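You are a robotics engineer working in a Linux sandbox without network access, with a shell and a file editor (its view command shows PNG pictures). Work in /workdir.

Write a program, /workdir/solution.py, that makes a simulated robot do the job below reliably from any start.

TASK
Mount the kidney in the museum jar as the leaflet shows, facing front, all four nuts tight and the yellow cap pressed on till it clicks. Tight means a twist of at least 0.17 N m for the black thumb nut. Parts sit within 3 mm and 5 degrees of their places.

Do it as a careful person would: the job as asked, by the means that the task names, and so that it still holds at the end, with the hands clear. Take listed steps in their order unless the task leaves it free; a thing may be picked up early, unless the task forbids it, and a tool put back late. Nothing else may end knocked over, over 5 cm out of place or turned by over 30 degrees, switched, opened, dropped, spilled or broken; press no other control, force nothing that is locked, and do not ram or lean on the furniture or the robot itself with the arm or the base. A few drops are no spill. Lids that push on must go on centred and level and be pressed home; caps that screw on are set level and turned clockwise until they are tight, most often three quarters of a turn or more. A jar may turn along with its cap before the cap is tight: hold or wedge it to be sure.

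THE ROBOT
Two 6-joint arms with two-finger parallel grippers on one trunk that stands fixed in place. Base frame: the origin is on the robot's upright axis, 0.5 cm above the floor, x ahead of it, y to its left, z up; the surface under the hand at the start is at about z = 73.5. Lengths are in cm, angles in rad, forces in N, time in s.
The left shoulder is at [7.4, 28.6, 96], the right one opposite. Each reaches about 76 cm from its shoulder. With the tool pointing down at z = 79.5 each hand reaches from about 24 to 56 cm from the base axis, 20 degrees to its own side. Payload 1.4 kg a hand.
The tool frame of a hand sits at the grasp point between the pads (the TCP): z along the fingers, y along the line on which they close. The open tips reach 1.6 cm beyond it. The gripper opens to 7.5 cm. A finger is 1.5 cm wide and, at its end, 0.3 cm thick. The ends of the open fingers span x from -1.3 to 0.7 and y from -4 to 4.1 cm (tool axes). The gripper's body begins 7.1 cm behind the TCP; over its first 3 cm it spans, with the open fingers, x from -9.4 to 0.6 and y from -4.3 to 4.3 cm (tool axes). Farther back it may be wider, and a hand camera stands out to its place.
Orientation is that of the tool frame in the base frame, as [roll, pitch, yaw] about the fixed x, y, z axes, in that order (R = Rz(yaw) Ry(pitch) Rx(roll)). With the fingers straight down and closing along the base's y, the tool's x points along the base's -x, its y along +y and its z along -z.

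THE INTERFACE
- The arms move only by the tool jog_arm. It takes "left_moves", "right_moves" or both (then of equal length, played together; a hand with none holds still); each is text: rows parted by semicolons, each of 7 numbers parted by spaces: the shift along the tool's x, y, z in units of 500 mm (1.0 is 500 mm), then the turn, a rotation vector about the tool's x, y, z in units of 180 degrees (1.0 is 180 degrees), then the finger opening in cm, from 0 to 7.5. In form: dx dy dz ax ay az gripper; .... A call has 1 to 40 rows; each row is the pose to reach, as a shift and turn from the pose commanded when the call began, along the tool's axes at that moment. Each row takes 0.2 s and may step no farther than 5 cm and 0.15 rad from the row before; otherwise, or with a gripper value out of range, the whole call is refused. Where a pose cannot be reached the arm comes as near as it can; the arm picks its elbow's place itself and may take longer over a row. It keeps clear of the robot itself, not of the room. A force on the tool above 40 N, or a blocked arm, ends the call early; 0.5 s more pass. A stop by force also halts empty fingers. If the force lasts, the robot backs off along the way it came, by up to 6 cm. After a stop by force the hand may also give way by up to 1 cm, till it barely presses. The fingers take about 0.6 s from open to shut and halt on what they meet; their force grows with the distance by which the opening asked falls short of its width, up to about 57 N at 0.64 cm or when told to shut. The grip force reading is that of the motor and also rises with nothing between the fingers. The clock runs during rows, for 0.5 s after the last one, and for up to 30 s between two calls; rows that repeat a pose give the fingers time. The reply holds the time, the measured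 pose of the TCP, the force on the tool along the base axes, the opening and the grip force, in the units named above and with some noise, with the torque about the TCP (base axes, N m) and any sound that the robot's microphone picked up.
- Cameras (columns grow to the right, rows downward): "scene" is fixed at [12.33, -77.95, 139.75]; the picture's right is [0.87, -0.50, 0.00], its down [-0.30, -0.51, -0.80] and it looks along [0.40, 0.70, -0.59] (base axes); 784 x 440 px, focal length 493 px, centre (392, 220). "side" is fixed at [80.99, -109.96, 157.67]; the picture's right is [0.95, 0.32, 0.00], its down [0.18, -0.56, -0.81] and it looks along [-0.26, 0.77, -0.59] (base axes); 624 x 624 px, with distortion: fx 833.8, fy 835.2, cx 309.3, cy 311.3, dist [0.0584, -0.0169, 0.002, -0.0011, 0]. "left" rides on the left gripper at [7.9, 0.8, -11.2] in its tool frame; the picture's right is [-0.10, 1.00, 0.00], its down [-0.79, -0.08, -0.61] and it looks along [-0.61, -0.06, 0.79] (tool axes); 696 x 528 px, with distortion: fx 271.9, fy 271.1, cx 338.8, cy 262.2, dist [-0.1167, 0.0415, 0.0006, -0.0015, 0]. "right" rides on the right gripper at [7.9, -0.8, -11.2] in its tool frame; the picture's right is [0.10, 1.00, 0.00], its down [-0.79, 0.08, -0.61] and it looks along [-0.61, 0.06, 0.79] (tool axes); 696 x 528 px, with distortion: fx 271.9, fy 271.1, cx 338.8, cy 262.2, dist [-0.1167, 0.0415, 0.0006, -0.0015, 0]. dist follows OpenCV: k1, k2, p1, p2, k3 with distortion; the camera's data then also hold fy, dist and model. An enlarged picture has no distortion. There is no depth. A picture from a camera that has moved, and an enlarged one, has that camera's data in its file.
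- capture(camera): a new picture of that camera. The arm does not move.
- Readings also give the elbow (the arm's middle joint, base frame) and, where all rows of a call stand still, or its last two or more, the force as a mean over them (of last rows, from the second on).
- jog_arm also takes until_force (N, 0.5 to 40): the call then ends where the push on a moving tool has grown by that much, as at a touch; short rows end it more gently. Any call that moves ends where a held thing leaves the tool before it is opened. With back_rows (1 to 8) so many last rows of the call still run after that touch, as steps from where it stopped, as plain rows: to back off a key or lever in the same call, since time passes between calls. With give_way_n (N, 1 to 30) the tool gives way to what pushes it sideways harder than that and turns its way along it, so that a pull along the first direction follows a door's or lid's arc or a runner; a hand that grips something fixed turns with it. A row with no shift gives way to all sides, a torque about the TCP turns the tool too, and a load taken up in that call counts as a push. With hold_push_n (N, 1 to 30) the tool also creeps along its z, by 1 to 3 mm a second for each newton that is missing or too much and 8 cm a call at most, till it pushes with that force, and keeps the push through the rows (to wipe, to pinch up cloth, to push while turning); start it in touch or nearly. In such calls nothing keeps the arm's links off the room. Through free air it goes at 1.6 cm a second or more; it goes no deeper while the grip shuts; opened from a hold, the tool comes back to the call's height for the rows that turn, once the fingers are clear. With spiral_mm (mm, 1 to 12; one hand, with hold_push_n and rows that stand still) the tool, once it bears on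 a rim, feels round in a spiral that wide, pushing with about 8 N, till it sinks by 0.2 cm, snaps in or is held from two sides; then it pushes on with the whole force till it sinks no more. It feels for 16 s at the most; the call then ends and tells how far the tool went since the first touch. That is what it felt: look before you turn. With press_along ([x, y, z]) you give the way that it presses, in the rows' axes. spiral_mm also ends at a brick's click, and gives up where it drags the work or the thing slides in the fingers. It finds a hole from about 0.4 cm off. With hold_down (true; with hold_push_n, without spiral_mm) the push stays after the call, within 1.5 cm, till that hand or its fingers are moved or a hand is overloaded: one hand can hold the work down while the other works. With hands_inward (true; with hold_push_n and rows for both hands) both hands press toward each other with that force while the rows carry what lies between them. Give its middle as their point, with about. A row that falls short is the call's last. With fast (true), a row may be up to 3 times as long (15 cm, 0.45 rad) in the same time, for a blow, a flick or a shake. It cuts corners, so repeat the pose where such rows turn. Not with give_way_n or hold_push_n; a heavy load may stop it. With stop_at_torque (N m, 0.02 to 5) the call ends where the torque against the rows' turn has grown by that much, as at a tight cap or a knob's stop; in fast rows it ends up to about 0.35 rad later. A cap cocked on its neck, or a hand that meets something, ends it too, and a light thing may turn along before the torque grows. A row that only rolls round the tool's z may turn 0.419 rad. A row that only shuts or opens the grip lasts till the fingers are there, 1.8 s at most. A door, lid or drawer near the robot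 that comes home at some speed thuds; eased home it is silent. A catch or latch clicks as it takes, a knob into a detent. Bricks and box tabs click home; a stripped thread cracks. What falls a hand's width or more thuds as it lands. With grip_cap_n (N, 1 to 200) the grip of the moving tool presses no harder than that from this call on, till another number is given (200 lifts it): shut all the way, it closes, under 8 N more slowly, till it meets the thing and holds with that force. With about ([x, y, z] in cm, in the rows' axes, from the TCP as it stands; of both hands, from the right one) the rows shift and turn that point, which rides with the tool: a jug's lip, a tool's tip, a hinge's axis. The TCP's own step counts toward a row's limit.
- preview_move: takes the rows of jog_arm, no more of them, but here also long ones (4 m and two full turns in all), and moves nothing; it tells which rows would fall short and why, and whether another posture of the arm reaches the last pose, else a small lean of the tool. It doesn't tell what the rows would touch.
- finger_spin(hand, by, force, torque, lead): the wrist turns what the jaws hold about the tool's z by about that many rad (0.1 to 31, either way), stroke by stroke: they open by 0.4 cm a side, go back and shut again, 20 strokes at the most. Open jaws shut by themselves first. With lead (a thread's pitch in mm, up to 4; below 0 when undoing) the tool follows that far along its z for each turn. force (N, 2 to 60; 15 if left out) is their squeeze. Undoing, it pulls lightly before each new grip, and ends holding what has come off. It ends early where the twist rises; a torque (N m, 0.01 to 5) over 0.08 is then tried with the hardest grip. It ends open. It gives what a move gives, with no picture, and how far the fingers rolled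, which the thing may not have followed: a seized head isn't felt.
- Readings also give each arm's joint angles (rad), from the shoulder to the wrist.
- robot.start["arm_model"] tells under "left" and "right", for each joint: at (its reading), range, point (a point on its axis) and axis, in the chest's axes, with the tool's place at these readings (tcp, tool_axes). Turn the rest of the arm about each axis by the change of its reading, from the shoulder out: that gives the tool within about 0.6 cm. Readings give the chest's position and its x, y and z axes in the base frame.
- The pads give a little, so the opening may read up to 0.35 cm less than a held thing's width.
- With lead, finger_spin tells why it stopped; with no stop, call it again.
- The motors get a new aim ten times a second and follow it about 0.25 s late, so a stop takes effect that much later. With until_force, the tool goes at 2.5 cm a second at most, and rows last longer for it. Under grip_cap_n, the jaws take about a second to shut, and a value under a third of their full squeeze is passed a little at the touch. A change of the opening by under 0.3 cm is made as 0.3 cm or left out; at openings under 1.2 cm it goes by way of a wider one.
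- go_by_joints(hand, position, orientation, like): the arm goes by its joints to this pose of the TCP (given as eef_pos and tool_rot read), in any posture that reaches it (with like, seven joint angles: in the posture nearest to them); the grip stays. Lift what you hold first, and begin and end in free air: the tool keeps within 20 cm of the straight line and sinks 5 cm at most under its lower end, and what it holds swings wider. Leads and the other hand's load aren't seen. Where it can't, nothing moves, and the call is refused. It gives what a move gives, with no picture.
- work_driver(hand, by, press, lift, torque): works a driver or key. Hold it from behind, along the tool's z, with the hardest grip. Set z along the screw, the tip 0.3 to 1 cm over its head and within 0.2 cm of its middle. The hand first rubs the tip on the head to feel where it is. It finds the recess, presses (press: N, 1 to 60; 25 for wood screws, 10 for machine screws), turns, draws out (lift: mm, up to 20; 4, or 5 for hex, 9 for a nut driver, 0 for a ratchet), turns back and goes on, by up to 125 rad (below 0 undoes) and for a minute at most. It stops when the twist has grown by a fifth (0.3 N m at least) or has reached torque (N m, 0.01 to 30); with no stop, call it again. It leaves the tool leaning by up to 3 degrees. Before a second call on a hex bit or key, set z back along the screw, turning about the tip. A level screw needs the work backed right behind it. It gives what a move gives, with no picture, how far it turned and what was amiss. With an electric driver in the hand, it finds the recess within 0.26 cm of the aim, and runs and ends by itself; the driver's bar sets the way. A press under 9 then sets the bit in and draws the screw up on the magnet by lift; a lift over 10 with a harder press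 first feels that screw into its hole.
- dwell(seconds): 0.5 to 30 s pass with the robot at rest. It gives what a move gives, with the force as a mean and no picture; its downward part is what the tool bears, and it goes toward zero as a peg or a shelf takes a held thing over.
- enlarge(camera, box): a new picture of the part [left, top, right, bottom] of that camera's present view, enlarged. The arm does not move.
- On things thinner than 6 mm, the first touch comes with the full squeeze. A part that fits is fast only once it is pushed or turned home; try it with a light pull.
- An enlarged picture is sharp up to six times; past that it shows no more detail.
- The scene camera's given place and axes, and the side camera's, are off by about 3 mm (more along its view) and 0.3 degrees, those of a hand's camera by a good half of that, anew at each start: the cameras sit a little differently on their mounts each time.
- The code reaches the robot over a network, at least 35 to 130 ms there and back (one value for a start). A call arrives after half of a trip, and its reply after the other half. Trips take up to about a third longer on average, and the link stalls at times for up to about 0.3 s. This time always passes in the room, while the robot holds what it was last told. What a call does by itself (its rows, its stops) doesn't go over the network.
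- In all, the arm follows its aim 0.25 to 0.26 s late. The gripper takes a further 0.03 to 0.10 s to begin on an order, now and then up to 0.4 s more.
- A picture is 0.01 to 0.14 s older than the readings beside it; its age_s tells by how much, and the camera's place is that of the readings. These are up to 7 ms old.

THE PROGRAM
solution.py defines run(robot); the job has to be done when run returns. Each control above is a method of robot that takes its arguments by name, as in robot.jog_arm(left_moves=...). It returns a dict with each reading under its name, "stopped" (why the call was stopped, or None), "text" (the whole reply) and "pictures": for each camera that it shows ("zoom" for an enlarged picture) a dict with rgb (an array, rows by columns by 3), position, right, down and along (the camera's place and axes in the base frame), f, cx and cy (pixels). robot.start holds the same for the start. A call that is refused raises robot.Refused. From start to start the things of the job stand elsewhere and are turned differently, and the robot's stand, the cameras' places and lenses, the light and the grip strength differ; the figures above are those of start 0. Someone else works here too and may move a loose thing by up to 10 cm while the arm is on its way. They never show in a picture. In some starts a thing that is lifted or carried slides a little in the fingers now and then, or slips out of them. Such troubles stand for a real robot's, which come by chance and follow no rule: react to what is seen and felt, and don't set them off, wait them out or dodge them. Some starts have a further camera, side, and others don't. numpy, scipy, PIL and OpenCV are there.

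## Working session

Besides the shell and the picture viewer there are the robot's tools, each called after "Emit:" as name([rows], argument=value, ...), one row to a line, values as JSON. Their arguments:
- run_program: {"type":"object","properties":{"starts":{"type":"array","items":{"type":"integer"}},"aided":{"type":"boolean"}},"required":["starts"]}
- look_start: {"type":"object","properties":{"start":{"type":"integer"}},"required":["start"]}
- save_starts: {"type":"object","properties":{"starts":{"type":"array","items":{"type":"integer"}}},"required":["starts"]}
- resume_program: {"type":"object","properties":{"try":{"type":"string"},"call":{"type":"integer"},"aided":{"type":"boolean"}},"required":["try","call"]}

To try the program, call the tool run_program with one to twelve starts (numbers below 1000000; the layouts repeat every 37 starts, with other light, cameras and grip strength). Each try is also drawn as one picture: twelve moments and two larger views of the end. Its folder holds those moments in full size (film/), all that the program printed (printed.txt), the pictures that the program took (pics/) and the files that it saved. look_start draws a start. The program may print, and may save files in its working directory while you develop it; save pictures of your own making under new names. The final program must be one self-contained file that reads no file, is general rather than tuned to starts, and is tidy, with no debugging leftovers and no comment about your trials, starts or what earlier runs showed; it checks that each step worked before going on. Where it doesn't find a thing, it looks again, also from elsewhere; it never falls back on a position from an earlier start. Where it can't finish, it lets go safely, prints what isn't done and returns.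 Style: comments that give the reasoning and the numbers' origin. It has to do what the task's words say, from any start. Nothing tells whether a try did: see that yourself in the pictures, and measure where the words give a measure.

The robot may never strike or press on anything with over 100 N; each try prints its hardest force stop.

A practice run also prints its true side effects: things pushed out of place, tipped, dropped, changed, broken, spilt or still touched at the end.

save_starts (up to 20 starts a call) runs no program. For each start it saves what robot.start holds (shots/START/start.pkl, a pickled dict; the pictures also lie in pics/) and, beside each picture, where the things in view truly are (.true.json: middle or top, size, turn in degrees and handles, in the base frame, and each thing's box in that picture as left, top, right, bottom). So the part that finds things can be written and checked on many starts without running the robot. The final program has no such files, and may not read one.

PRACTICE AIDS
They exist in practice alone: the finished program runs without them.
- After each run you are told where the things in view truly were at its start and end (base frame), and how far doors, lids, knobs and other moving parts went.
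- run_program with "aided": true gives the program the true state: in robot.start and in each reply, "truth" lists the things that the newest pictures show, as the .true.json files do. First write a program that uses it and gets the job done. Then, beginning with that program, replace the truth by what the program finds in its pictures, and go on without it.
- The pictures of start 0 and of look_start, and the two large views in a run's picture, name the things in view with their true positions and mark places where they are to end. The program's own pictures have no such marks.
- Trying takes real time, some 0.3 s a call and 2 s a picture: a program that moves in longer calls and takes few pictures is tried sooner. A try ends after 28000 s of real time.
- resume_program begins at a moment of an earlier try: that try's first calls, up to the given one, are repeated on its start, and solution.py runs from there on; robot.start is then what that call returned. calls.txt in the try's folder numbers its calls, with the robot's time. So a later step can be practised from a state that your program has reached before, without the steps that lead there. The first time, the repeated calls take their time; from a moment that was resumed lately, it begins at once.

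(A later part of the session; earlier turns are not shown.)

```bash
cd /workdir && cat p/4_arms.py
```

```text
# ---------------------------------------------------------------------------
# Cameras and arms.
# ---------------------------------------------------------------------------

class Camera(Frame):
    def __init__(self, robot, belief, name, parent, parent_as_read, spread):
        self.robot, self.name, self.lens = robot, name, robot.start["pictures"][name]
        T = shift(*self.lens["position"])
        T[:3, :3] = Rotation.from_matrix(np.array([self.lens[k] for k in ("right", "down", "along")]).T).as_matrix()
        super().__init__(belief, inv(parent_as_read) @ T, parent, spread)
        self.size = np.array(self.lens["rgb"].shape[1::-1])

    def pixels(self, seen):
        """Where points given in the camera's axes fall in its plain, distorted picture."""
        flat = (seen[..., :2] / np.maximum(seen[..., 2:], 0.1)).clip(-3, 3)
        k1, k2 = self.lens.get("dist", (0, 0))[:2]
        r2 = (flat ** 2).sum(-1, keepdims=True)
        return flat * (1 + k1 * r2 + k2 * r2 ** 2) * self.lens["f"] + [self.lens["cx"], self.lens["cy"]]

    def sees(self, points):
        pixels = self.pixels(apply(inv(self.pose), points))
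        return (pixels > 3).all(1) & (pixels < self.size - 3).all(1) & ~self.belief.hidden(self.pose[:3, 3], points)

    def look(self, points=None, margin=1.0):
        """A picture, enlarged as far as it still holds these points with a margin in cm."""
        box = np.r_[0, 0, self.size]
        if points is not None:
            seen = apply(inv(self.pose), points)
            pixels = self.pixels(np.vstack([seen + [m, m, 0] for m in both(margin)])).clip(0, self.size)
            low, high = pixels.min(0), pixels.max(0)
            size = self.size * np.clip(((high - low) / self.size).max(), 1 / 6, 1)
            corner = np.clip((low + high - size) / 2, 0, self.size - size)
            box = np.r_[corner, corner + size]
        reply = self.robot.enlarge(camera=self.name, box=box.round().astype(int).tolist())
        return View(reply["pictures"]["zoom"], self)


class Arm:
    """One arm. Motion is planned in joint readings and sent as rows of tool poses."""

    FRICTION = np.array([2.8, 5.7, 2.2, 3.8, 3.7, 3.3]) * 1e-3      # how far a joint stops short, measured (rad)
    STIFFNESS = np.array([80, 80, 80, 10, 10, 10]) * 100.0          # measured, N cm per rad
    MOST_TRIM = np.array([0, 0.05, 0.05, 0.08, 0.08, 0.05])         # what about 5 N at the fingers take (rad)

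    def __init__(self, robot, belief, side, on_reply):
        self.robot, self.side, self.on_reply = robot, side, on_reply
        self.outward = 1 if side == "left" else -1
        self.shoulder = Frame(belief, SHOULDERS[side], None, [0.6, 0.6, 0.6, 0.015, 0.02, 0.015])
        self.tool = Tool(belief, self.shoulder)
        self.take(robot.start)
        self.camera = Camera(robot, belief, side, self.tool, SHOULDERS[side] @ forward(self.q),
                             [0.17, 0.17, 0.25, 0.004, 0.004, 0.004])
        self.opening = 7.5
        self.told = self.q              # the posture last commanded
        self.trim = np.zeros(6)         # what has to be added to a command to make up for a load
        self.held = None

    def take(self, reply):
        """Take in new readings. The TCP reads finer than the joints do, so it refines them."""
        r, mirror = reply[self.side + "_joint angles"], -self.outward
        q = np.array([mirror * r[0], r[1], r[3] - np.pi / 2, r[4], mirror * (np.pi / 2 - r[5]), mirror * r[6]])
        J = jacobian(q)[:3]
        miss = reply[self.side + "_eef_pos"] - (SHOULDERS[self.side] @ forward(q))[:3, 3]
        self.tool.read(q + J.T @ np.linalg.solve(J @ J.T + np.eye(3) * (0.008 / 0.0006) ** 2, miss))
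        self.shoulder.shape = arm_shape(self.q)
        self.force, self.torque = (np.array(reply[self.side + key]) for key in ("_force", "_ft_torque"))
        self.width = max(float(reply[self.side + "_width"]), 0)
        self.tool.shape = hand_shape(round(self.width, 1))

    def find_fingers(self):
        """Learn how the camera sits on the hand from where it shows the fingertips."""
        hand, self.tool.shape, self.tool.placed = self.tool.shape, finger_outline(self.width), False
        view = self.camera.look(apply(self.pose, self.tool.shape.edges[:, :3]))
        self.tool.belief.observe([view], [self.tool])
        self.tool.shape, self.tool.placed = hand, True

    @property
    def q(self):
        return self.tool.readings

    @property
    def pose(self):
        return self.tool.pose

    def pose_at(self, q):
        return self.shoulder.pose @ forward(q + self.tool.error(q))

    def solve(self, T):
        """The readings at which the true tool is at T, and the ease of that posture:
        the cm of reach or the tenths of a rad to a joint's limit, whichever is less."""
        true, reach = inverse(inv(self.shoulder.pose) @ T)
        q = true - self.tool.error(true)
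        q = true - self.tool.error(q)
        reach = np.minimum(reach, inverse(forward(q))[1])
        limits = np.minimum(np.minimum(q, true) - LOWEST, HIGHEST - np.maximum(q, true)).min(-1)
        return q, np.minimum(10 * limits, reach)

    def balls(self, q, opening=None, load=True):
        """The arm at these postures as balls: their middles and their radii."""
        frames = [self.shoulder.pose @ F for F in links(q + self.tool.error(q))]
        hand = hand_balls(round(self.width if opening is None else opening, 1))
        if self.held and load:
            hand = np.vstack([hand, np.pad(apply(self.held.value, self.held.shape.points), ((0, 0), (0, 1)))])
        parts = [(frames[6], hand), (frames[3], WRIST_BALLS), (frames[2], FOREARM_BALLS)]
        return np.concatenate([apply(F, b[:, :3]) for F, b in parts], -2), np.concatenate([b[:, 3] for _, b in parts])

    def play(self, postures, openings=None, **options):
        """Send postures as rows, in as many calls as it takes. Returns the last reply."""
        postures = np.array(postures)
        openings = np.full(len(postures), self.opening) if openings is None else openings
        done = 0
        while done < len(postures):
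            steps = np.array([gap(forward(self.told), T) for T in forward(postures[done:done + 40])])
            # A rotation vector wraps round at half a turn.
            steps = steps[np.maximum.accumulate(norm(steps[:, 3:])) < 2.8]
            rows = np.c_[steps[:, :3] / 50, steps[:, 3:] / np.pi, openings[done:done + len(steps)]]
            options[self.side + "_moves"] = "; ".join(" ".join(f"{v:.6f}" for v in row) for row in rows)
            reply = self.robot.jog_arm(**options)
            done += len(steps)
            self.told, self.opening = postures[done - 1], openings[done - 1]
            self.on_reply(reply)
            if reply["stopped"]:
                self.told = self.q + self.trim
                raise Trouble(f"the {self.side} arm was stopped: {reply['stopped']}")
        return reply

    def follow(self, corners, pace=4.0):
        """Go through postures, at most `pace` cm a row, starting and ending gently."""
        corners = np.vstack([self.told, np.atleast_2d(corners) + self.trim])
        fine = np.vstack([np.linspace(a, b, 12) for a, b in zip(corners, corners[1:])])
        T = forward(fine)
        turned = Rotation.from_matrix(np.swapaxes(T[:-1, :3, :3], 1, 2) @ T[1:, :3, :3]).magnitude()
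        cost = np.max([norm(np.diff(T[:, :3, 3], axis=0)), 33 * turned, 25 * np.abs(np.diff(fine, axis=0)).max(1)], 0)
        along = np.r_[0, np.cumsum(cost)]
        n = int(along[-1] / pace + 2.5)
        strides = np.minimum(np.minimum(np.arange(n), np.arange(n)[::-1]) * 0.4 + 0.4, 1)
        at = np.cumsum(strides) / strides.sum() * along[-1]
        self.play(np.array([np.interp(at, along, joint) for joint in fine.T]).T, fast=pace > 4.8)

    def line(self, T, start=None):
        """Poses about 1 cm apart on the straight way to T."""
        start = self.pose if start is None else start
        step = gap(start, T)
        n = int(max(norm(step[:3]), 20 * norm(step[3:]))) + 1
        return np.array([nudge(start, step * (i + 1) / n) for i in range(n)])

    def glide(self, T, pace=1.5):
        """Straight to T."""
        q, ease = self.solve(self.line(T))
        if ease.min() < 0.02:
            raise Trouble(f"the {self.side} arm can't reach there")
        onward = np.tanh((q - np.vstack([self.q, q[:-1]])) / 0.001)
        self.follow(q + self.FRICTION * onward, pace)

    def kick(self, T, force=(0, 0, 0)):
        """A fine step to T, with the pads bearing on what they touch with a force (N). Friction holds
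        each joint back, so it is told to go a little too far, then eased. Returns what they fell short by."""
        q, ease = self.solve(T)
        if ease < 0.02:
            raise Trouble(f"the {self.side} arm can't reach there")
        way = np.tanh(((q - self.q) / 0.0011) ** 3)
        self.play([q + self.trim + self.wind_up(q, force) + extra * self.FRICTION * way for extra in (1.6, 0.5)])
        return q - self.q

    def wind_up(self, q, force):
        """The joints act as springs: how far each has to be told beyond its place for a force at the pads."""
        return jacobian(q, PAD)[:3].T @ force / self.STIFFNESS

    def settle(self, T, points=(PAD,), within=0.06, tries=8):
        """In free air, bring points of the tool close to where they are at T. Their height matters less."""
        step = gap(self.pose, T)
        if norm(step[:3]) > 0.7 or norm(step[3:]) > 0.04:
            self.glide(T)
        for _ in range(tries):
            miss = (apply(T, points) - apply(self.pose, points)) * [1, 1, 0.5]
            if norm(miss).max() < within and norm(gap(self.pose, T)[3:]) < within / 5:
                break
            # What a joint falls short by, beyond its friction, tells how far the load pulls it.
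            lag = self.kick(T)
            lag = 0.9 * lag - 0.75 * lag.clip(-self.FRICTION - 0.001, self.FRICTION + 0.001)
            self.trim = (self.trim + lag).clip(-self.MOST_TRIM, self.MOST_TRIM)

    def fingers(self, opening, force=None):
        """Set the opening; with a force, shut on something no harder than that."""
        self.play([self.told] * 2, [opening] * 2, **({"grip_cap_n": force} if force else {}))
```

```bash
cd /workdir && cat p/5_bench.py p/6_hands.py
```

```text
# ---------------------------------------------------------------------------
# The bench: both arms, the things, and the ways between them.
# ---------------------------------------------------------------------------

def box_distance(points, boxes):
    """From each point to the nearest of some boxes; below zero inside one."""
    beyond = np.abs(points[..., None, :] - boxes.mean(2)) - (boxes[:, :, 1] - boxes[:, :, 0]) / 2
    return (norm(beyond.clip(0, None)) + beyond.max(-1).clip(None, 0)).min(-1)


def found(fits):
    """Whether the fits of a thing in several views, best first, show that it is where it is believed to be."""
    return len(fits) > 0 and (fits[0] > 0.7 or np.mean(fits[:2]) > 0.55)


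class Bench:
    AMPLE = 6.0        # clearances aren't worked out beyond this

    def __init__(self, robot):
        self.robot = robot
        self.belief = belief = Belief()
        self.table = Frame(belief, shift(z=73.8), None, [0, 0, 0.9, 0, 0, 0])
        self.scene = Camera(robot, belief, "scene", None, np.eye(4), [0.3, 0.3, 0.5, 0.005, 0.005, 0.005])
        self.arms = self.left, self.right = [Arm(robot, belief, side, self.on_reply) for side in ("left", "right")]
        self.jar = Thing(belief, "jar", jar_shape())
        self.holder = Thing(belief, "holder", holder_shape())
        self.plate = Thing(belief, "blue plate", plate_shape())
        self.mount = Thing(belief, "kidney mount", mount_shape())
        self.gasket = Thing(belief, "gasket", gasket_shape())
        self.rest = Thing(belief, "gasket rest", rest_shape())
        self.lid = Thing(belief, "lid", lid_shape())
        self.cap = Thing(belief, "cap", cap_shape())
        self.nuts = [Thing(belief, "nut", nut_shape()) for _ in STUDS]
        self.things = [f for f in belief.frames if isinstance(f, Thing)]
        # The two sheets stand loosely in the holder's slots.
        self.plate.put(self.holder, shift(0, 3.6, 0.78), [0.2, 0.07, 0, 0.02, 0, 0.008])
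        self.mount.put(self.holder, shift(0, -2.37, 0.78) @ turn("x", 0.025), [0.2, 0.07, 0, 0.025, 0, 0.008])
        self.heard = ""

    def on_reply(self, reply):
        for arm in self.arms:
            arm.take(reply)
        self.heard += reply["text"]

    def other(self, arm):
        return self.right if arm is self.left else self.left

    def family(self, thing):
        """A thing and what rides on it."""
        return [t for t in self.things if t.known and thing in t.chain()]

    # -- Room to move -------------------------------------------------------

    def room(self, arm, q, opening=None, ignoring=(), load=True):
        """For each posture, the clearance from the table, the things and the other arm."""
        middles, radii = arm.balls(q, opening, load)
        clear = np.full(middles.shape[:-1], self.AMPLE) + radii
        # Ignoring the table excuses only the fingers and their load, which are points.
        clear = np.minimum(clear, middles[..., 2] - self.table.pose[2, 3] + 9 * (radii == 0) * (self.table in ignoring))
        for thing in self.things:
            if thing.known and thing not in ignoring and thing is not arm.held:
                local, boxes = apply(inv(thing.pose), middles), thing.shape.boxes
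                bounds = np.array([np.c_[boxes.min((0, 2)), boxes.max((0, 2))]])
                near = box_distance(local, bounds) < clear
                clear[near] = np.minimum(clear[near], box_distance(local[near], boxes))
        clear = (clear - radii).min(-1)
        other = self.other(arm)
        return clear if other in ignoring else np.minimum(clear, self.apart(arm, q, other.q))

    def apart(self, arm, q, others):
        """The clearance between the arms, less the 3 cm that the robot wants between its own parts."""
        sets = []
        for a, postures in (arm, q), (self.other(arm), np.atleast_2d(others)):
            middles, radii = a.balls(postures, 7.5, load=False)
            keep = (radii > 0) | (np.arange(len(radii)) % 11 == 0)
            sets.append((middles[..., keep, :], radii[keep]))
        (mine, radii), (theirs, their_radii) = sets
        distance = cdist(mine.reshape(-1, 3), theirs.reshape(-1, 3)) - np.tile(their_radii, len(theirs))
        return (distance.min(1).reshape(mine.shape[:-1]) - radii).min(-1) - 3

    def route(self, arm, goal):
        """The shortest way to a posture that keeps 2 cm clear, by raised or drawn-in postures if need be."""
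        def detours(q):
            T = arm.pose_at(q)
            back = unit((arm.shoulder.pose - T)[:2, 3])
            postures, ease = arm.solve(np.array([shift(*back * b, up) @ T for b in (0, 7, 16) for up in (0, 5, 11, 18, 26)]))
            return [q] + [p for p in postures[1:][ease[1:] > 0.3] if self.room(arm, p) > 2] + [self.parking(arm)]

        def length(a, b):
            return np.abs(a - b) @ [40, 40, 30, 15, 12, 5]

        starts, ends, tried = detours(arm.q), detours(goal), {}

        def free(a, b):
            key = a.tobytes() + b.tobytes()
            if key not in tried:
                along = np.linspace(0, 1, int(length(a, b) / 2.5) + 3)
                clear = self.room(arm, a + along[:, None] * (b - a))
                # Near an end that is itself close to something, it is enough not to come closer.
                needed = np.minimum(clear[0] + 0.1 * along * length(a, b), clear[-1] + 0.1 * (1 - along) * length(a, b))
                tried[key] = (clear > np.minimum(needed - 0.3, 2)).all()
            return tried[key]

        ways = [[arm.q, a, b, goal] for a in starts for b in ends]
        for way in sorted(ways, key=lambda w: sum(map(length, w, w[1:]))):
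            if free(way[0], way[1]) and free(way[2], way[3]) and free(way[1], way[2]):
                return way[1:]
        return None

    def travel(self, arm, T, later=()):
        """Through free air to T. The other arm makes way for that and for the poses that come later."""
        postures, ease = arm.solve(np.array([T, *later]))
        if ease[0] < 0.02:
            raise Trouble(f"the {arm.side} arm can't reach there")
        other = self.other(arm)
        way = self.apart(arm, postures, other.q).min() > 2 and self.route(arm, postures[0])
        if not way:
            self.park(other)
            way = self.route(arm, postures[0])
        if not way:
            raise Trouble(f"there is no clear way for the {arm.side} arm")
        arm.follow(way, 2.5 if arm.held else 4.0)

    def parking(self, arm):
        T = shift(31, 42 * arm.outward, 105) @ leaning(25 * DEG * arm.outward, 35 * DEG)
        return inverse(inv(SHOULDERS[arm.side]) @ T)[0]

    def park(self, arm):
        """Out of the way. Rows are relative, so this also ties the command to a known pose again."""
        q = self.parking(arm)
        if np.abs(q - arm.told).max() > 1e-6:
            way = self.route(arm, q)
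            if not way:
                raise Trouble(f"there is no clear way for the {arm.side} arm")
            arm.follow(way)
            T = SHOULDERS[arm.side] @ forward(q)
            self.on_reply(self.robot.go_by_joints(hand=arm.side, position=T[:3, 3].tolist(),
                                                  orientation=Rotation.from_matrix(T[:3, :3]).as_euler("xyz").tolist()))
            arm.told, arm.trim = q, np.zeros(6)

    # -- Looking ------------------------------------------------------------

    def watch(self, arm, points, across=None, later=(), slope=35 * DEG):
        """Bring an arm's camera to see these points from near by, down at about that slope, and if it
        can be, square to the direction `across`. It keeps clear of the other arm's later poses."""
        middle, size = points.mean(0), norm(np.ptp(points, axis=0))
        nearest = max(21, 1.4 * size)
        heading, dip, distance, skew = grid(np.arange(-130, 131, 10) * DEG, np.arange(12, 76, 9) * DEG,
                                            nearest + np.array([0, 4, 9, 15, 23]), np.array([-28, 0, 28]) * DEG).T
        sight = np.c_[np.cos(heading) * np.cos(dip), np.sin(heading) * np.cos(dip), -np.sin(dip)]
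        eyes = middle - sight * distance[:, None]
        # The part of the picture that the hand leaves free lies round 10 degrees over the tool's z.
        T = shift(*eyes.T) @ turn("z", heading + skew) @ turn("y", 100 * DEG + dip) @ shift(*-arm.camera.value[:3, 3])
        q, ease = arm.solve(T)
        merit = -distance / 20 - 1.5 * abs(dip - slope) - 0.5 * abs(skew) - 0.2 * np.abs(q - arm.q).max(1)
        if across is not None:
            merit -= 2.5 * (unit(sight[:, :2]) @ unit(across[:2])) ** 2
        other = self.other(arm)
        taken = np.vstack([other.q, *(other.solve(T)[0] for T in later)])
        best, seen = None, 0
        arm.tool.placed = arm.shoulder.placed = False
        for i in sorted(np.flatnonzero(ease > 0.8), key=lambda i: -merit[i]):
            if seen > 60 or best and best[0] > merit[i]:
                break
            if self.apart(arm, q[i], taken) > 2.5 and self.room(arm, q[i]) > 3:
                seen += 1
                worth = merit[i] - 3 * self.belief.hidden(eyes[i], points + 0.3 * unit(eyes[i] - points)).mean()
                best = max(best, (worth, i)) if best else (worth, i)
        arm.tool.placed = arm.shoulder.placed = True
        way = best and self.route(arm, q[best[1]])
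        if way:
            arm.follow(way)
        return bool(way)

    def look(self, cameras, things, points=None):
        """Picture some things with each camera that sees them, and fit them. Returns the fits."""
        self.on_reply(self.robot.dwell(seconds=0.5))
        if points is None:
            points = np.vstack([apply(t.pose, t.shape.points) for t in things])
        self.views = [c.look(points, 0.6 + 2 * max(self.belief.doubt(t, c) for t in things))
                      for c in cameras if c.sees(points + unit(c.pose[:3, 3] - points)).mean() > 0.15]
        return self.belief.observe(self.views, things)

    def confirm(self, thing, cameras, things, points=None):
        """Look, and make sure that one of the things is about where it was believed to be."""
        if not found(self.look(cameras, things, points)[thing]):
            raise Trouble(f"I don't see the {thing.name} where it should be")

    def lay(self, thing, place, yaw):
        """Suppose that a thing stands on the table about there, as it does at the start."""
        height = REST_HEIGHT if thing is self.gasket else 0
        thing.put(self.table, shift(*place[:2], height) @ turn("z", yaw), on_table(5, 0 if thing.round else 0.12))

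    def find(self, thing, views):
        """Follow up the likely places in wide views with enlarged ones, till the thing's outline fits."""
        places = guesses(views, thing.name, self.table, self.jar.pose[:2, 3] if self.jar.known else (55, 8))
        tried = []
        for camera, place, yaw in places:
            taken = [t for t in self.things if t.known
                     and box_distance(apply(inv(t.pose), [place]), t.shape.boxes) < 0.8 * thing.shape.boxes[0][1, 1]]
            if taken or any(norm(place - p) < 2 and abs(yaw - y) < 0.3 for p, y in tried) or len(tried) == 5:
                continue
            tried.append((place, yaw))
            saved = self.belief.save()
            self.lay(thing, place, yaw)
            self.belief.sight(thing, camera, place, 0.8)
            for view in views:
                same = [p for c, p, _ in places if c is view.camera is not camera
                        and norm((p - thing.pose[:3, 3])[:2]) < 3 * self.belief.doubt(thing, c)]
                if same:
                    self.belief.sight(thing, view.camera, same[0], 0.8)
            if found(self.look([view.camera for view in views], self.family(thing))[thing]):
                if thing is self.gasket and not self.rest.known:
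                    self.rest.put(self.table, shift(z=-REST_HEIGHT) @ thing.value, np.zeros(6))
                return True
            self.belief.restore(saved)
        return False

    def survey(self, things):
        """From above, with all cameras, check that things are where they were, and find those that
        aren't; if need be, look again from other places."""
        free = [arm for arm in self.arms if not arm.held]
        cameras, unchecked = [arm.camera for arm in free] + [self.scene], [t for t in things if t.known]
        for x, y, z, inward, lean in (31, 25, 110, 10, 27), (44, 24, 101, -5, 35), (40, 38, 103, 30, 35):
            for arm in free:
                T = shift(x, y * arm.outward, z) @ leaning(-inward * DEG * arm.outward, lean * DEG)
                if len(free) == 2 or self.apart(arm, arm.solve(T)[0], self.other(arm).q) > 3:
                    self.travel(arm, T)
            while unchecked:
                thing = unchecked.pop(0)
                thing.loosen(on_table(0.4, 0 if thing.round else 0.04))
                thing.placed = found(self.look(cameras, self.family(thing))[thing])
            if not all(thing.known for thing in things):
                self.on_reply(self.robot.dwell(seconds=0.5))
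                views = [c.look(grid((30, 50, 80), (-52, 0, 48), [self.table.pose[2, 3]])) for c in cameras]
                for thing in things:
                    if not thing.known:
                        self.find(thing, views)
            if all(thing.known for thing in things):
                return
        raise Trouble("I can't find the " + " or the ".join(t.name for t in things if not t.known))


# ---------------------------------------------------------------------------
# Handling: taking a thing, bringing it over its seat, and lowering it.
# ---------------------------------------------------------------------------

@dataclass
class Fitting:
    """How a part goes onto the jar. Heights count from its seat."""
    things: list           # any of these will do
    grips: np.ndarray      # tool poses on the part
    width: float           # of the part between the fingers
    force: float
    seats: np.ndarray      # the part's poses on the jar, all equally good
    keys: np.ndarray       # points of the part that have to meet their places
    entry: float           # the height at which it can first catch on something
    free: float            # the height at which it is let go
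    rest: float = 0.0      # the height at which it then lies


ANY_TURN = turn("z", np.arange(0, 360, 12) * DEG)


def round_grips(height, leans=range(20, 61, 4)):
    """Grips on an upright round thing from every side."""
    heading, lean = grid(np.arange(-180, 180, 6) * DEG, np.array(leans) * DEG).T
    return shift(z=height) @ leaning(heading, lean)


def merit_of(poses, ease):
    """Ease is worth having up to 3; beyond that, the more upright the tool the better."""
    return np.where(ease > 0.1, ease.clip(None, 3) - np.arccos(-poses[..., 2, 2]), -np.inf)


class Handler(Bench):
    EASY = 0.7         # the ease that leaves room for the corrections of a fine move
    SPARE = 1.8        # how much wider than a thing the fingers open
    RISE = 3.5         # the height from which they come down on it; the holder's slots are 2.6 deep

    def __init__(self, robot):
        super().__init__(robot)
        self.landings = []     # where the held part came from and where it goes, each as (parent, pose)

    def comfort(self, arm, poses, opening=None, ignoring=(), spare=0.0):
        """For each pose its ease, cut down where the arm has little clearance beyond `spare`."""
        q, ease = arm.solve(poses)
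        reached = ease > 0
        if reached.any():
            room = self.room(arm, q[reached], opening, (*ignoring, self.table, self.other(arm)), load=False)
            ease[reached] = np.minimum(ease[reached], 4 * (room - spare))
        return ease

    def eyes(self, arm):
        return [arm.camera, self.other(arm).camera, self.scene]

    def ease_at_jar(self, arm, fitting, jar):
        """For each grip, its ease in fitting the part to a jar at that pose, or at each of several poses."""
        heights = np.array([fitting.free, fitting.entry + 1.5])
        poses = shift(z=heights)[:, None, None] @ fitting.seats[:, None] @ fitting.grips
        return arm.solve(jar[..., None, None, None, :, :] @ poses)[1].min(-3).max(-2)

    def ease_of_taking(self, arm, thing, fitting):
        poses = thing.pose @ fitting.grips
        return np.minimum(self.comfort(arm, poses, fitting.width + self.SPARE, [thing], 0.1),
                          arm.solve(shift(z=self.RISE) @ poses)[1])

    def best_grip(self, fitting):
        """The ease, arm, thing and grip that serve best both to take the part and to fit it."""
        options = []
        for arm in self.arms:
            at_jar = self.ease_at_jar(arm, fitting, self.jar.pose)
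            for thing in fitting.things:
                ease = np.minimum(at_jar, self.ease_of_taking(arm, thing, fitting))
                merit = merit_of(fitting.grips, ease)
                options.append((merit.max(), ease[merit.argmax()], arm, thing, fitting.grips[merit.argmax()]))
        return max(options, key=lambda option: option[0])[1:]

    def pinch(self, arm, thing, width, force):
        """Shut the fingers on a thing. Their pads give, so the opening reads a little under its width."""
        arm.fingers(0, force)
        if not max(width - 0.45, 0.08) < arm.width < width + 0.2:
            raise Trouble(f"the fingers shut to {arm.width:.2f} cm on the {thing.name}")

    def fetch(self, fitting):
        """Come down on a part from above, looking on the way, shut the fingers on it and lift it."""
        ease, arm, thing, grip = self.best_grip(fitting)
        log('grip', arm.side, ease, short(grip))
        if ease <= 0.1:
            raise Trouble(f"neither hand can bring the {thing.name} to the jar")
        arm.fingers(fitting.width + self.SPARE)
        self.travel(arm, shift(z=self.RISE) @ thing.pose @ grip, [thing.pose @ grip])
        around = self.family(thing if thing.parent is self.table else thing.parent)
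        for height in self.RISE, 0.4:
            arm.settle(shift(z=height) @ thing.pose @ grip, within=0.12)
            self.confirm(thing, [arm.camera], around)
        arm.settle(thing.pose @ grip)
        T = inv(arm.pose) @ thing.pose
        self.pinch(arm, thing, fitting.width, fitting.force)
        log('shut', arm.width)
        self.landings = [(thing.parent, thing.value)]
        thing.put(arm.tool, T, self.slip(thing))
        arm.held = thing
        arm.glide(shift(z=self.RISE) @ arm.pose, 1.0)
        return arm

    def slip(self, thing):
        """How far a thing may shift and turn in the fingers unnoticed. A sheet stays flat between them."""
        if thing in (self.plate, self.mount):
            return np.array([0.2, 0.06, 0.2, 0.012, 0.04, 0.01])
        return np.array([0.2, 0.2, 0.2, 0.04, 0.04, 0 if thing.round else 0.04])

    def offset(self, thing, seat):
        """How far a thing is shifted and turned from its seat on the jar."""
        return gap(self.jar.pose @ seat, thing.pose)

    def over(self, arm, seat, height):
        """The tool pose that holds the thing at a height over its seat."""
        return self.jar.pose @ shift(z=height) @ seat @ inv(arm.held.value)

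    def inspect(self, arm, thing, seat, fitting):
        """Look at a part and at the top of the jar round its seat."""
        around = np.vstack([apply(self.jar.pose @ seat @ shift(*d), fitting.keys)
                            for d in grid(both(1.5), both(1.5), fitting.entry + np.array([-2.5, 0.5]))])
        fits = self.look(self.eyes(arm), list({thing: 0, **dict.fromkeys(self.family(self.jar))}),
                         np.vstack([around, apply(thing.pose, thing.shape.points)]))
        log('inspect', self.offset(thing, seat) * [1, 1, 1, 57, 57, 57], 'doubt %.3f' % self.belief.doubt(thing, self.jar, fitting.keys))
        for t in self.jar, thing:
            if not found(fits[t]):
                raise Trouble(f"I don't see the {t.name} where it should be")

    def align(self, arm, seat, fitting, height, within):
        """By sight, bring the key points of the held part to a height straight over their places."""
        thing, keys = arm.held, fitting.keys
        for _ in range(4):
            arm.settle(self.over(arm, seat, height), apply(thing.value, keys), within)
            thing.loosen(self.slip(thing) / 4)
            self.inspect(arm, thing, seat, fitting)
            miss = apply(inv(self.jar.pose @ seat) @ thing.pose, keys) - keys
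            if norm(miss[:, :2]).max() < 2 * within and abs(miss[:, 2] - height).max() < 0.25:
                return

    def lower(self, arm, seat, fitting):
        """Lower the held part by steps, and tell whether it came all the way. The arm is soft, so a part
        that catches merely stays behind; it is then rubbed lightly toward its place till it sinks."""
        thing, height, rubs = arm.held, fitting.entry, 0
        while height > fitting.free - 0.2:
            height = max(height - (0.35 if height > fitting.entry - 1.3 else 1.2), fitting.free - 0.2)
            arm.kick(self.over(arm, seat, height))
            log('lower %.2f' % height, self.offset(thing, seat) * [1, 1, 1, 57, 57, 57])
            while self.offset(thing, seat)[2] > max(height, fitting.free) + 0.25:
                if rubs == 5:
                    return False
                rubs += 1
                x, y, z = self.offset(thing, seat)[:3]
                arm.kick(self.over(arm, seat @ shift(-0.6 * x, -0.6 * y), z), [0, 0, -0.7])
                log('  rub', self.offset(thing, seat) * [1, 1, 1, 57, 57, 57])
        return True

    def place(self, arm, fitting):
        """Put the held part on its seat and let go. The arm trembles by about a millimetre as it
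        moves, which is as much as the parts allow: one that catches is lifted and tried again."""
        thing = arm.held
        ease = np.min([self.comfort(arm, self.over(arm, fitting.seats, fitting.entry + 1.5)),
                       self.comfort(arm, self.over(arm, fitting.seats, fitting.free), spare=-0.6)], 0)
        seat = fitting.seats[ease.argmax()]
        self.landings[1:] = [(self.jar, shift(z=fitting.rest) @ seat)]
        later = [self.over(arm, seat, height) for height in (fitting.entry, fitting.free)]
        self.travel(arm, self.over(arm, seat, fitting.entry + 1.5), later)
        mouth = apply(self.jar.pose @ shift(z=fitting.entry) @ seat, fitting.keys)
        self.watch(self.other(arm), np.vstack([mouth + d for d in grid(both(0.8), both(0.8), [0.3])]),
                   mouth.mean(0) - arm.camera.pose[:3, 3], later, (15 if thing.round else 30) * DEG)
        self.align(arm, seat, fitting, fitting.entry + 1.0, 0.15)
        for _ in range(8):
            self.align(arm, seat, fitting, fitting.entry + 0.3, 0.08)
            arm.settle(self.over(arm, seat, fitting.entry + 0.3), apply(thing.value, fitting.keys), 0.07)
            if self.lower(arm, seat, fitting):
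                break
            arm.glide(self.over(arm, seat, fitting.entry + 0.4))
        else:
            raise Trouble(f"the {thing.name} won't go down")
        arm.fingers(fitting.width + 0.65)
        thing.put(*self.landings[1], [0.05, 0.05, 0.3, 0.02, 0.02, 0 if thing.round else 0.01])
        arm.held = None
        self.withdraw(arm)
        self.inspect(arm, thing, seat, fitting)
        return seat

    def withdraw(self, arm):
        """Lift a hand out from among the things: straight up if it can, else drawing back as well."""
        back = unit((arm.shoulder.pose - arm.pose)[:2, 3])
        poses = np.array([shift(*back * b, up) @ arm.pose for up in (self.RISE, 2) for b in (0, 0.7, -0.7, 2, -2)])
        ease = arm.solve(poses)[1]
        arm.follow(arm.solve(poses[ease.clip(None, 0.1).argmax()])[0].clip(LOWEST, HIGHEST), 1.5)
```

```bash
cd /workdir && cat p/7_slide.py
```

```text
# ---------------------------------------------------------------------------
# Sliding things on the table. The wrists bend too little to take the sheets
# from any side, so the holder, and at times the jar, is turned toward the arm
# first, and afterwards put back.
# ---------------------------------------------------------------------------

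def slid(T, steps):
    """A pose on the table after steps of x, y and yaw."""
    x, y, yaw = np.moveaxis(steps, -1, 0)
    return shift(x, y) @ T @ turn("z", yaw)


def slide_between(A, B):
    return np.concatenate([(B - A)[..., :2, 3], wrap(yaw_of(B) - yaw_of(A))[..., None]], -1)


ARC = np.array([1, 1, 7])      # weighs such a step: a turn counts as its arc at the edge of the holder or jar


class Slider(Handler):
    def __init__(self, robot):
        super().__init__(robot)
        self.homes = {}        # where the things that get slid have to end
        self.sliding = None    # the one that is being slid just now

    def handles(self, thing):
        """The ways to hold a thing for sliding it: grips, its width there, and the shift from which the fingers come."""
        if thing is self.jar:      # across the flange
            places = [((-8.2, 0), (-5.2, 0), 13.65)]
        else:                      # across the corners of a front block, or of it and the next, clear of the kidney
            places = [((-6.38, y), (-3.62, -4), 2.6) for y in (-2.73, -0.83)]
        for a, b, z in places:
            for left, right in np.array([(a, b), (b, a)]) * [[[1, 1]], [[-1, 1]]]:
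                x, y = right - left
                way = shift(*(left + right) / 2, z) @ turn("z", np.arctan2(x, -y))
                approach = shift(z=2) if thing is self.jar else way @ shift(-2, 0, 1.2) @ inv(way)
                yield way @ shift(-0.3) @ leaning(0, np.arange(22, 62, 3) * DEG), np.hypot(x, y), approach

    def space(self, thing, poses):
        """For each of some poses of a thing, its clearance from the other things."""
        points = apply(poses, thing.shape.points)
        return np.min([box_distance(apply(inv(t.pose), points), t.shape.boxes).min(-1)
                       for t in self.things if t.known and thing not in t.chain()], 0)

    def plan_slide(self, thing, goals, merits):
        """The step to the best of some goals that a hand can slide a thing to, with that arm and its hold."""
        steps, family, options = slide_between(thing.pose, goals), self.family(thing), []
        for grips, width, approach in self.handles(thing):
            for arm in self.arms:
                at_first = np.min([self.comfort(arm, thing.pose @ T @ grips, width + 0.7, [thing])
                                   for T in (np.eye(4), approach)], 0)
                usable = grips[at_first > 0.4]
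                at_last = arm.solve(goals[:, None] @ usable)[1]
                options += [(merits[i] + 0.1 * min(ease.max(), at_first.max(), 3), steps[i], arm,
                             usable[ease > self.EASY], width, approach)
                            for i, ease in enumerate(at_last) if (ease > self.EASY).any()]
        for _, step, arm, usable, width, approach in sorted(options, key=lambda option: -option[0]):
            path = slid(thing.pose, np.linspace(step, 0, 5))
            space = self.space(thing, path)
            if space.min() < min(space[-1] - 0.01, 1.0):
                continue
            ease = self.comfort(arm, thing.pose @ usable, width + 0.7, [thing])
            for T in path[0] @ approach, *path:
                left = ease > 0.4
                ease[left] = np.minimum(ease[left], self.comfort(arm, T @ usable[left], width + 0.7, family, 0.5))
            if ease.max() > 0.4:
                return step, arm, usable[ease.argmax()], width, approach
        return None

    def slide(self, thing, step, arm, grip, width, approach):
        """Take hold of a thing and slide it by a step. The soft arm has to be told ahead of where it is."""
        family = self.family(thing)
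        arm.fingers(width + 0.7)
        self.travel(arm, thing.pose @ approach @ grip, slid(thing.pose, np.linspace(0, step, 3)) @ grip)
        for within in 0.15, 0.08:
            arm.settle(thing.pose @ approach @ grip, within=within)
            self.confirm(thing, [arm.camera], family)
        arm.settle(thing.pose @ approach @ grip, within=0.1)
        arm.glide(thing.pose @ grip, 0.5)
        arm.settle(thing.pose @ grip, within=0.1, tries=4)
        start, on_tool = thing.pose, inv(arm.pose) @ thing.pose
        self.pinch(arm, thing, width, 50)
        self.sliding = thing
        thing.loosen(on_table(0.4, 0.05))
        length, told, gone = norm(step * ARC), 0, 0
        # A lead of 2.5 cm is more than twice what the jar takes: then the thing is up against something.
        while gone < length - 0.15 and told < gone + 2.5:
            told += np.clip(length - gone, 0.25, 0.6)
            T = slid(start, step * told / length) @ inv(on_tool)
            if arm.solve(T)[1] < 0.05:
                break
            arm.kick(T)
            done = slide_between(start, arm.pose @ on_tool)
            thing.value = inv(self.table.pose) @ slid(start, done)
            gone = (done * ARC) @ unit(step * ARC)
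            log('slide %.1f %.1f of %.1f' % (told, gone, length), short(inv(start) @ arm.pose @ on_tool), arm.width, arm.torque)
        arm.glide(arm.pose)
        arm.fingers(width + 0.6)
        arm.glide(thing.pose @ approach @ inv(thing.pose) @ arm.pose, 0.7)
        self.confirm(thing, self.eyes(arm), family)
        self.sliding = None

    def slide_to_best(self, thing, goals, merit):
        """Slide a thing till none of the goals has much more merit than where it stands."""
        merits = merit(goals)
        for _ in range(4):
            better = merits > merit(thing.pose) + 0.7
            plan = better.any() and self.plan_slide(thing, goals[better], merits[better])
            log('plan', thing.name, merit(thing.pose), merits.max(), plan and (plan[0] * [1, 1, 57.3], plan[1].side, short(plan[2])))
            if not plan:
                break
            self.slide(thing, *plan)

    def round_home(self, thing, distance, angle):
        """Poses within these limits of where a thing stood. The jar is only turned: held by
        its top, it would tip sooner than slide."""
        x, y, _ = slide_between(self.homes[thing], thing.pose)
        places = ([x], [y]) if thing is self.jar else [np.linspace(-distance, distance, 9)] * 2
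        steps = grid(*places, np.arange(-angle, angle + 1, 4) * DEG)
        return slid(self.homes[thing], steps[(norm(steps[:, :2]) <= distance) | (thing is self.jar)])

    def bring_in_reach(self, thing, ease_at, distance, angle):
        """Move a thing, as little as will do and within these limits, to where the work on it is easy."""
        def merit(poses):
            ease, step = ease_at(poses), slide_between(self.homes[thing], poses)
            too_far = (abs(step[..., 2]) / DEG - angle).clip(0, None)
            return 2.5 * np.tanh(ease.clip(0, None) / 1.2) + ease.clip(None, 0) - 0.1 * norm(step * ARC) - 0.3 * too_far
        self.slide_to_best(thing, self.round_home(thing, distance, angle), merit)

    def far(self, thing, poses):
        """Things may end 5 cm and 30 degrees from where they stood: the share of that which poses take up."""
        step = slide_between(self.homes[thing], poses)
        return np.maximum(norm(step[..., :2]) / 5, abs(step[..., 2]) / (30 * DEG))

    def put_back(self, thing):
        if self.far(thing, thing.pose) > 0.6:
            self.slide_to_best(thing, self.round_home(thing, 4, 24), lambda poses: -2 * self.far(thing, poses))
        if self.far(thing, thing.pose) > 0.92:
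            raise Trouble(f"I can't get the {thing.name} back to its place")
```

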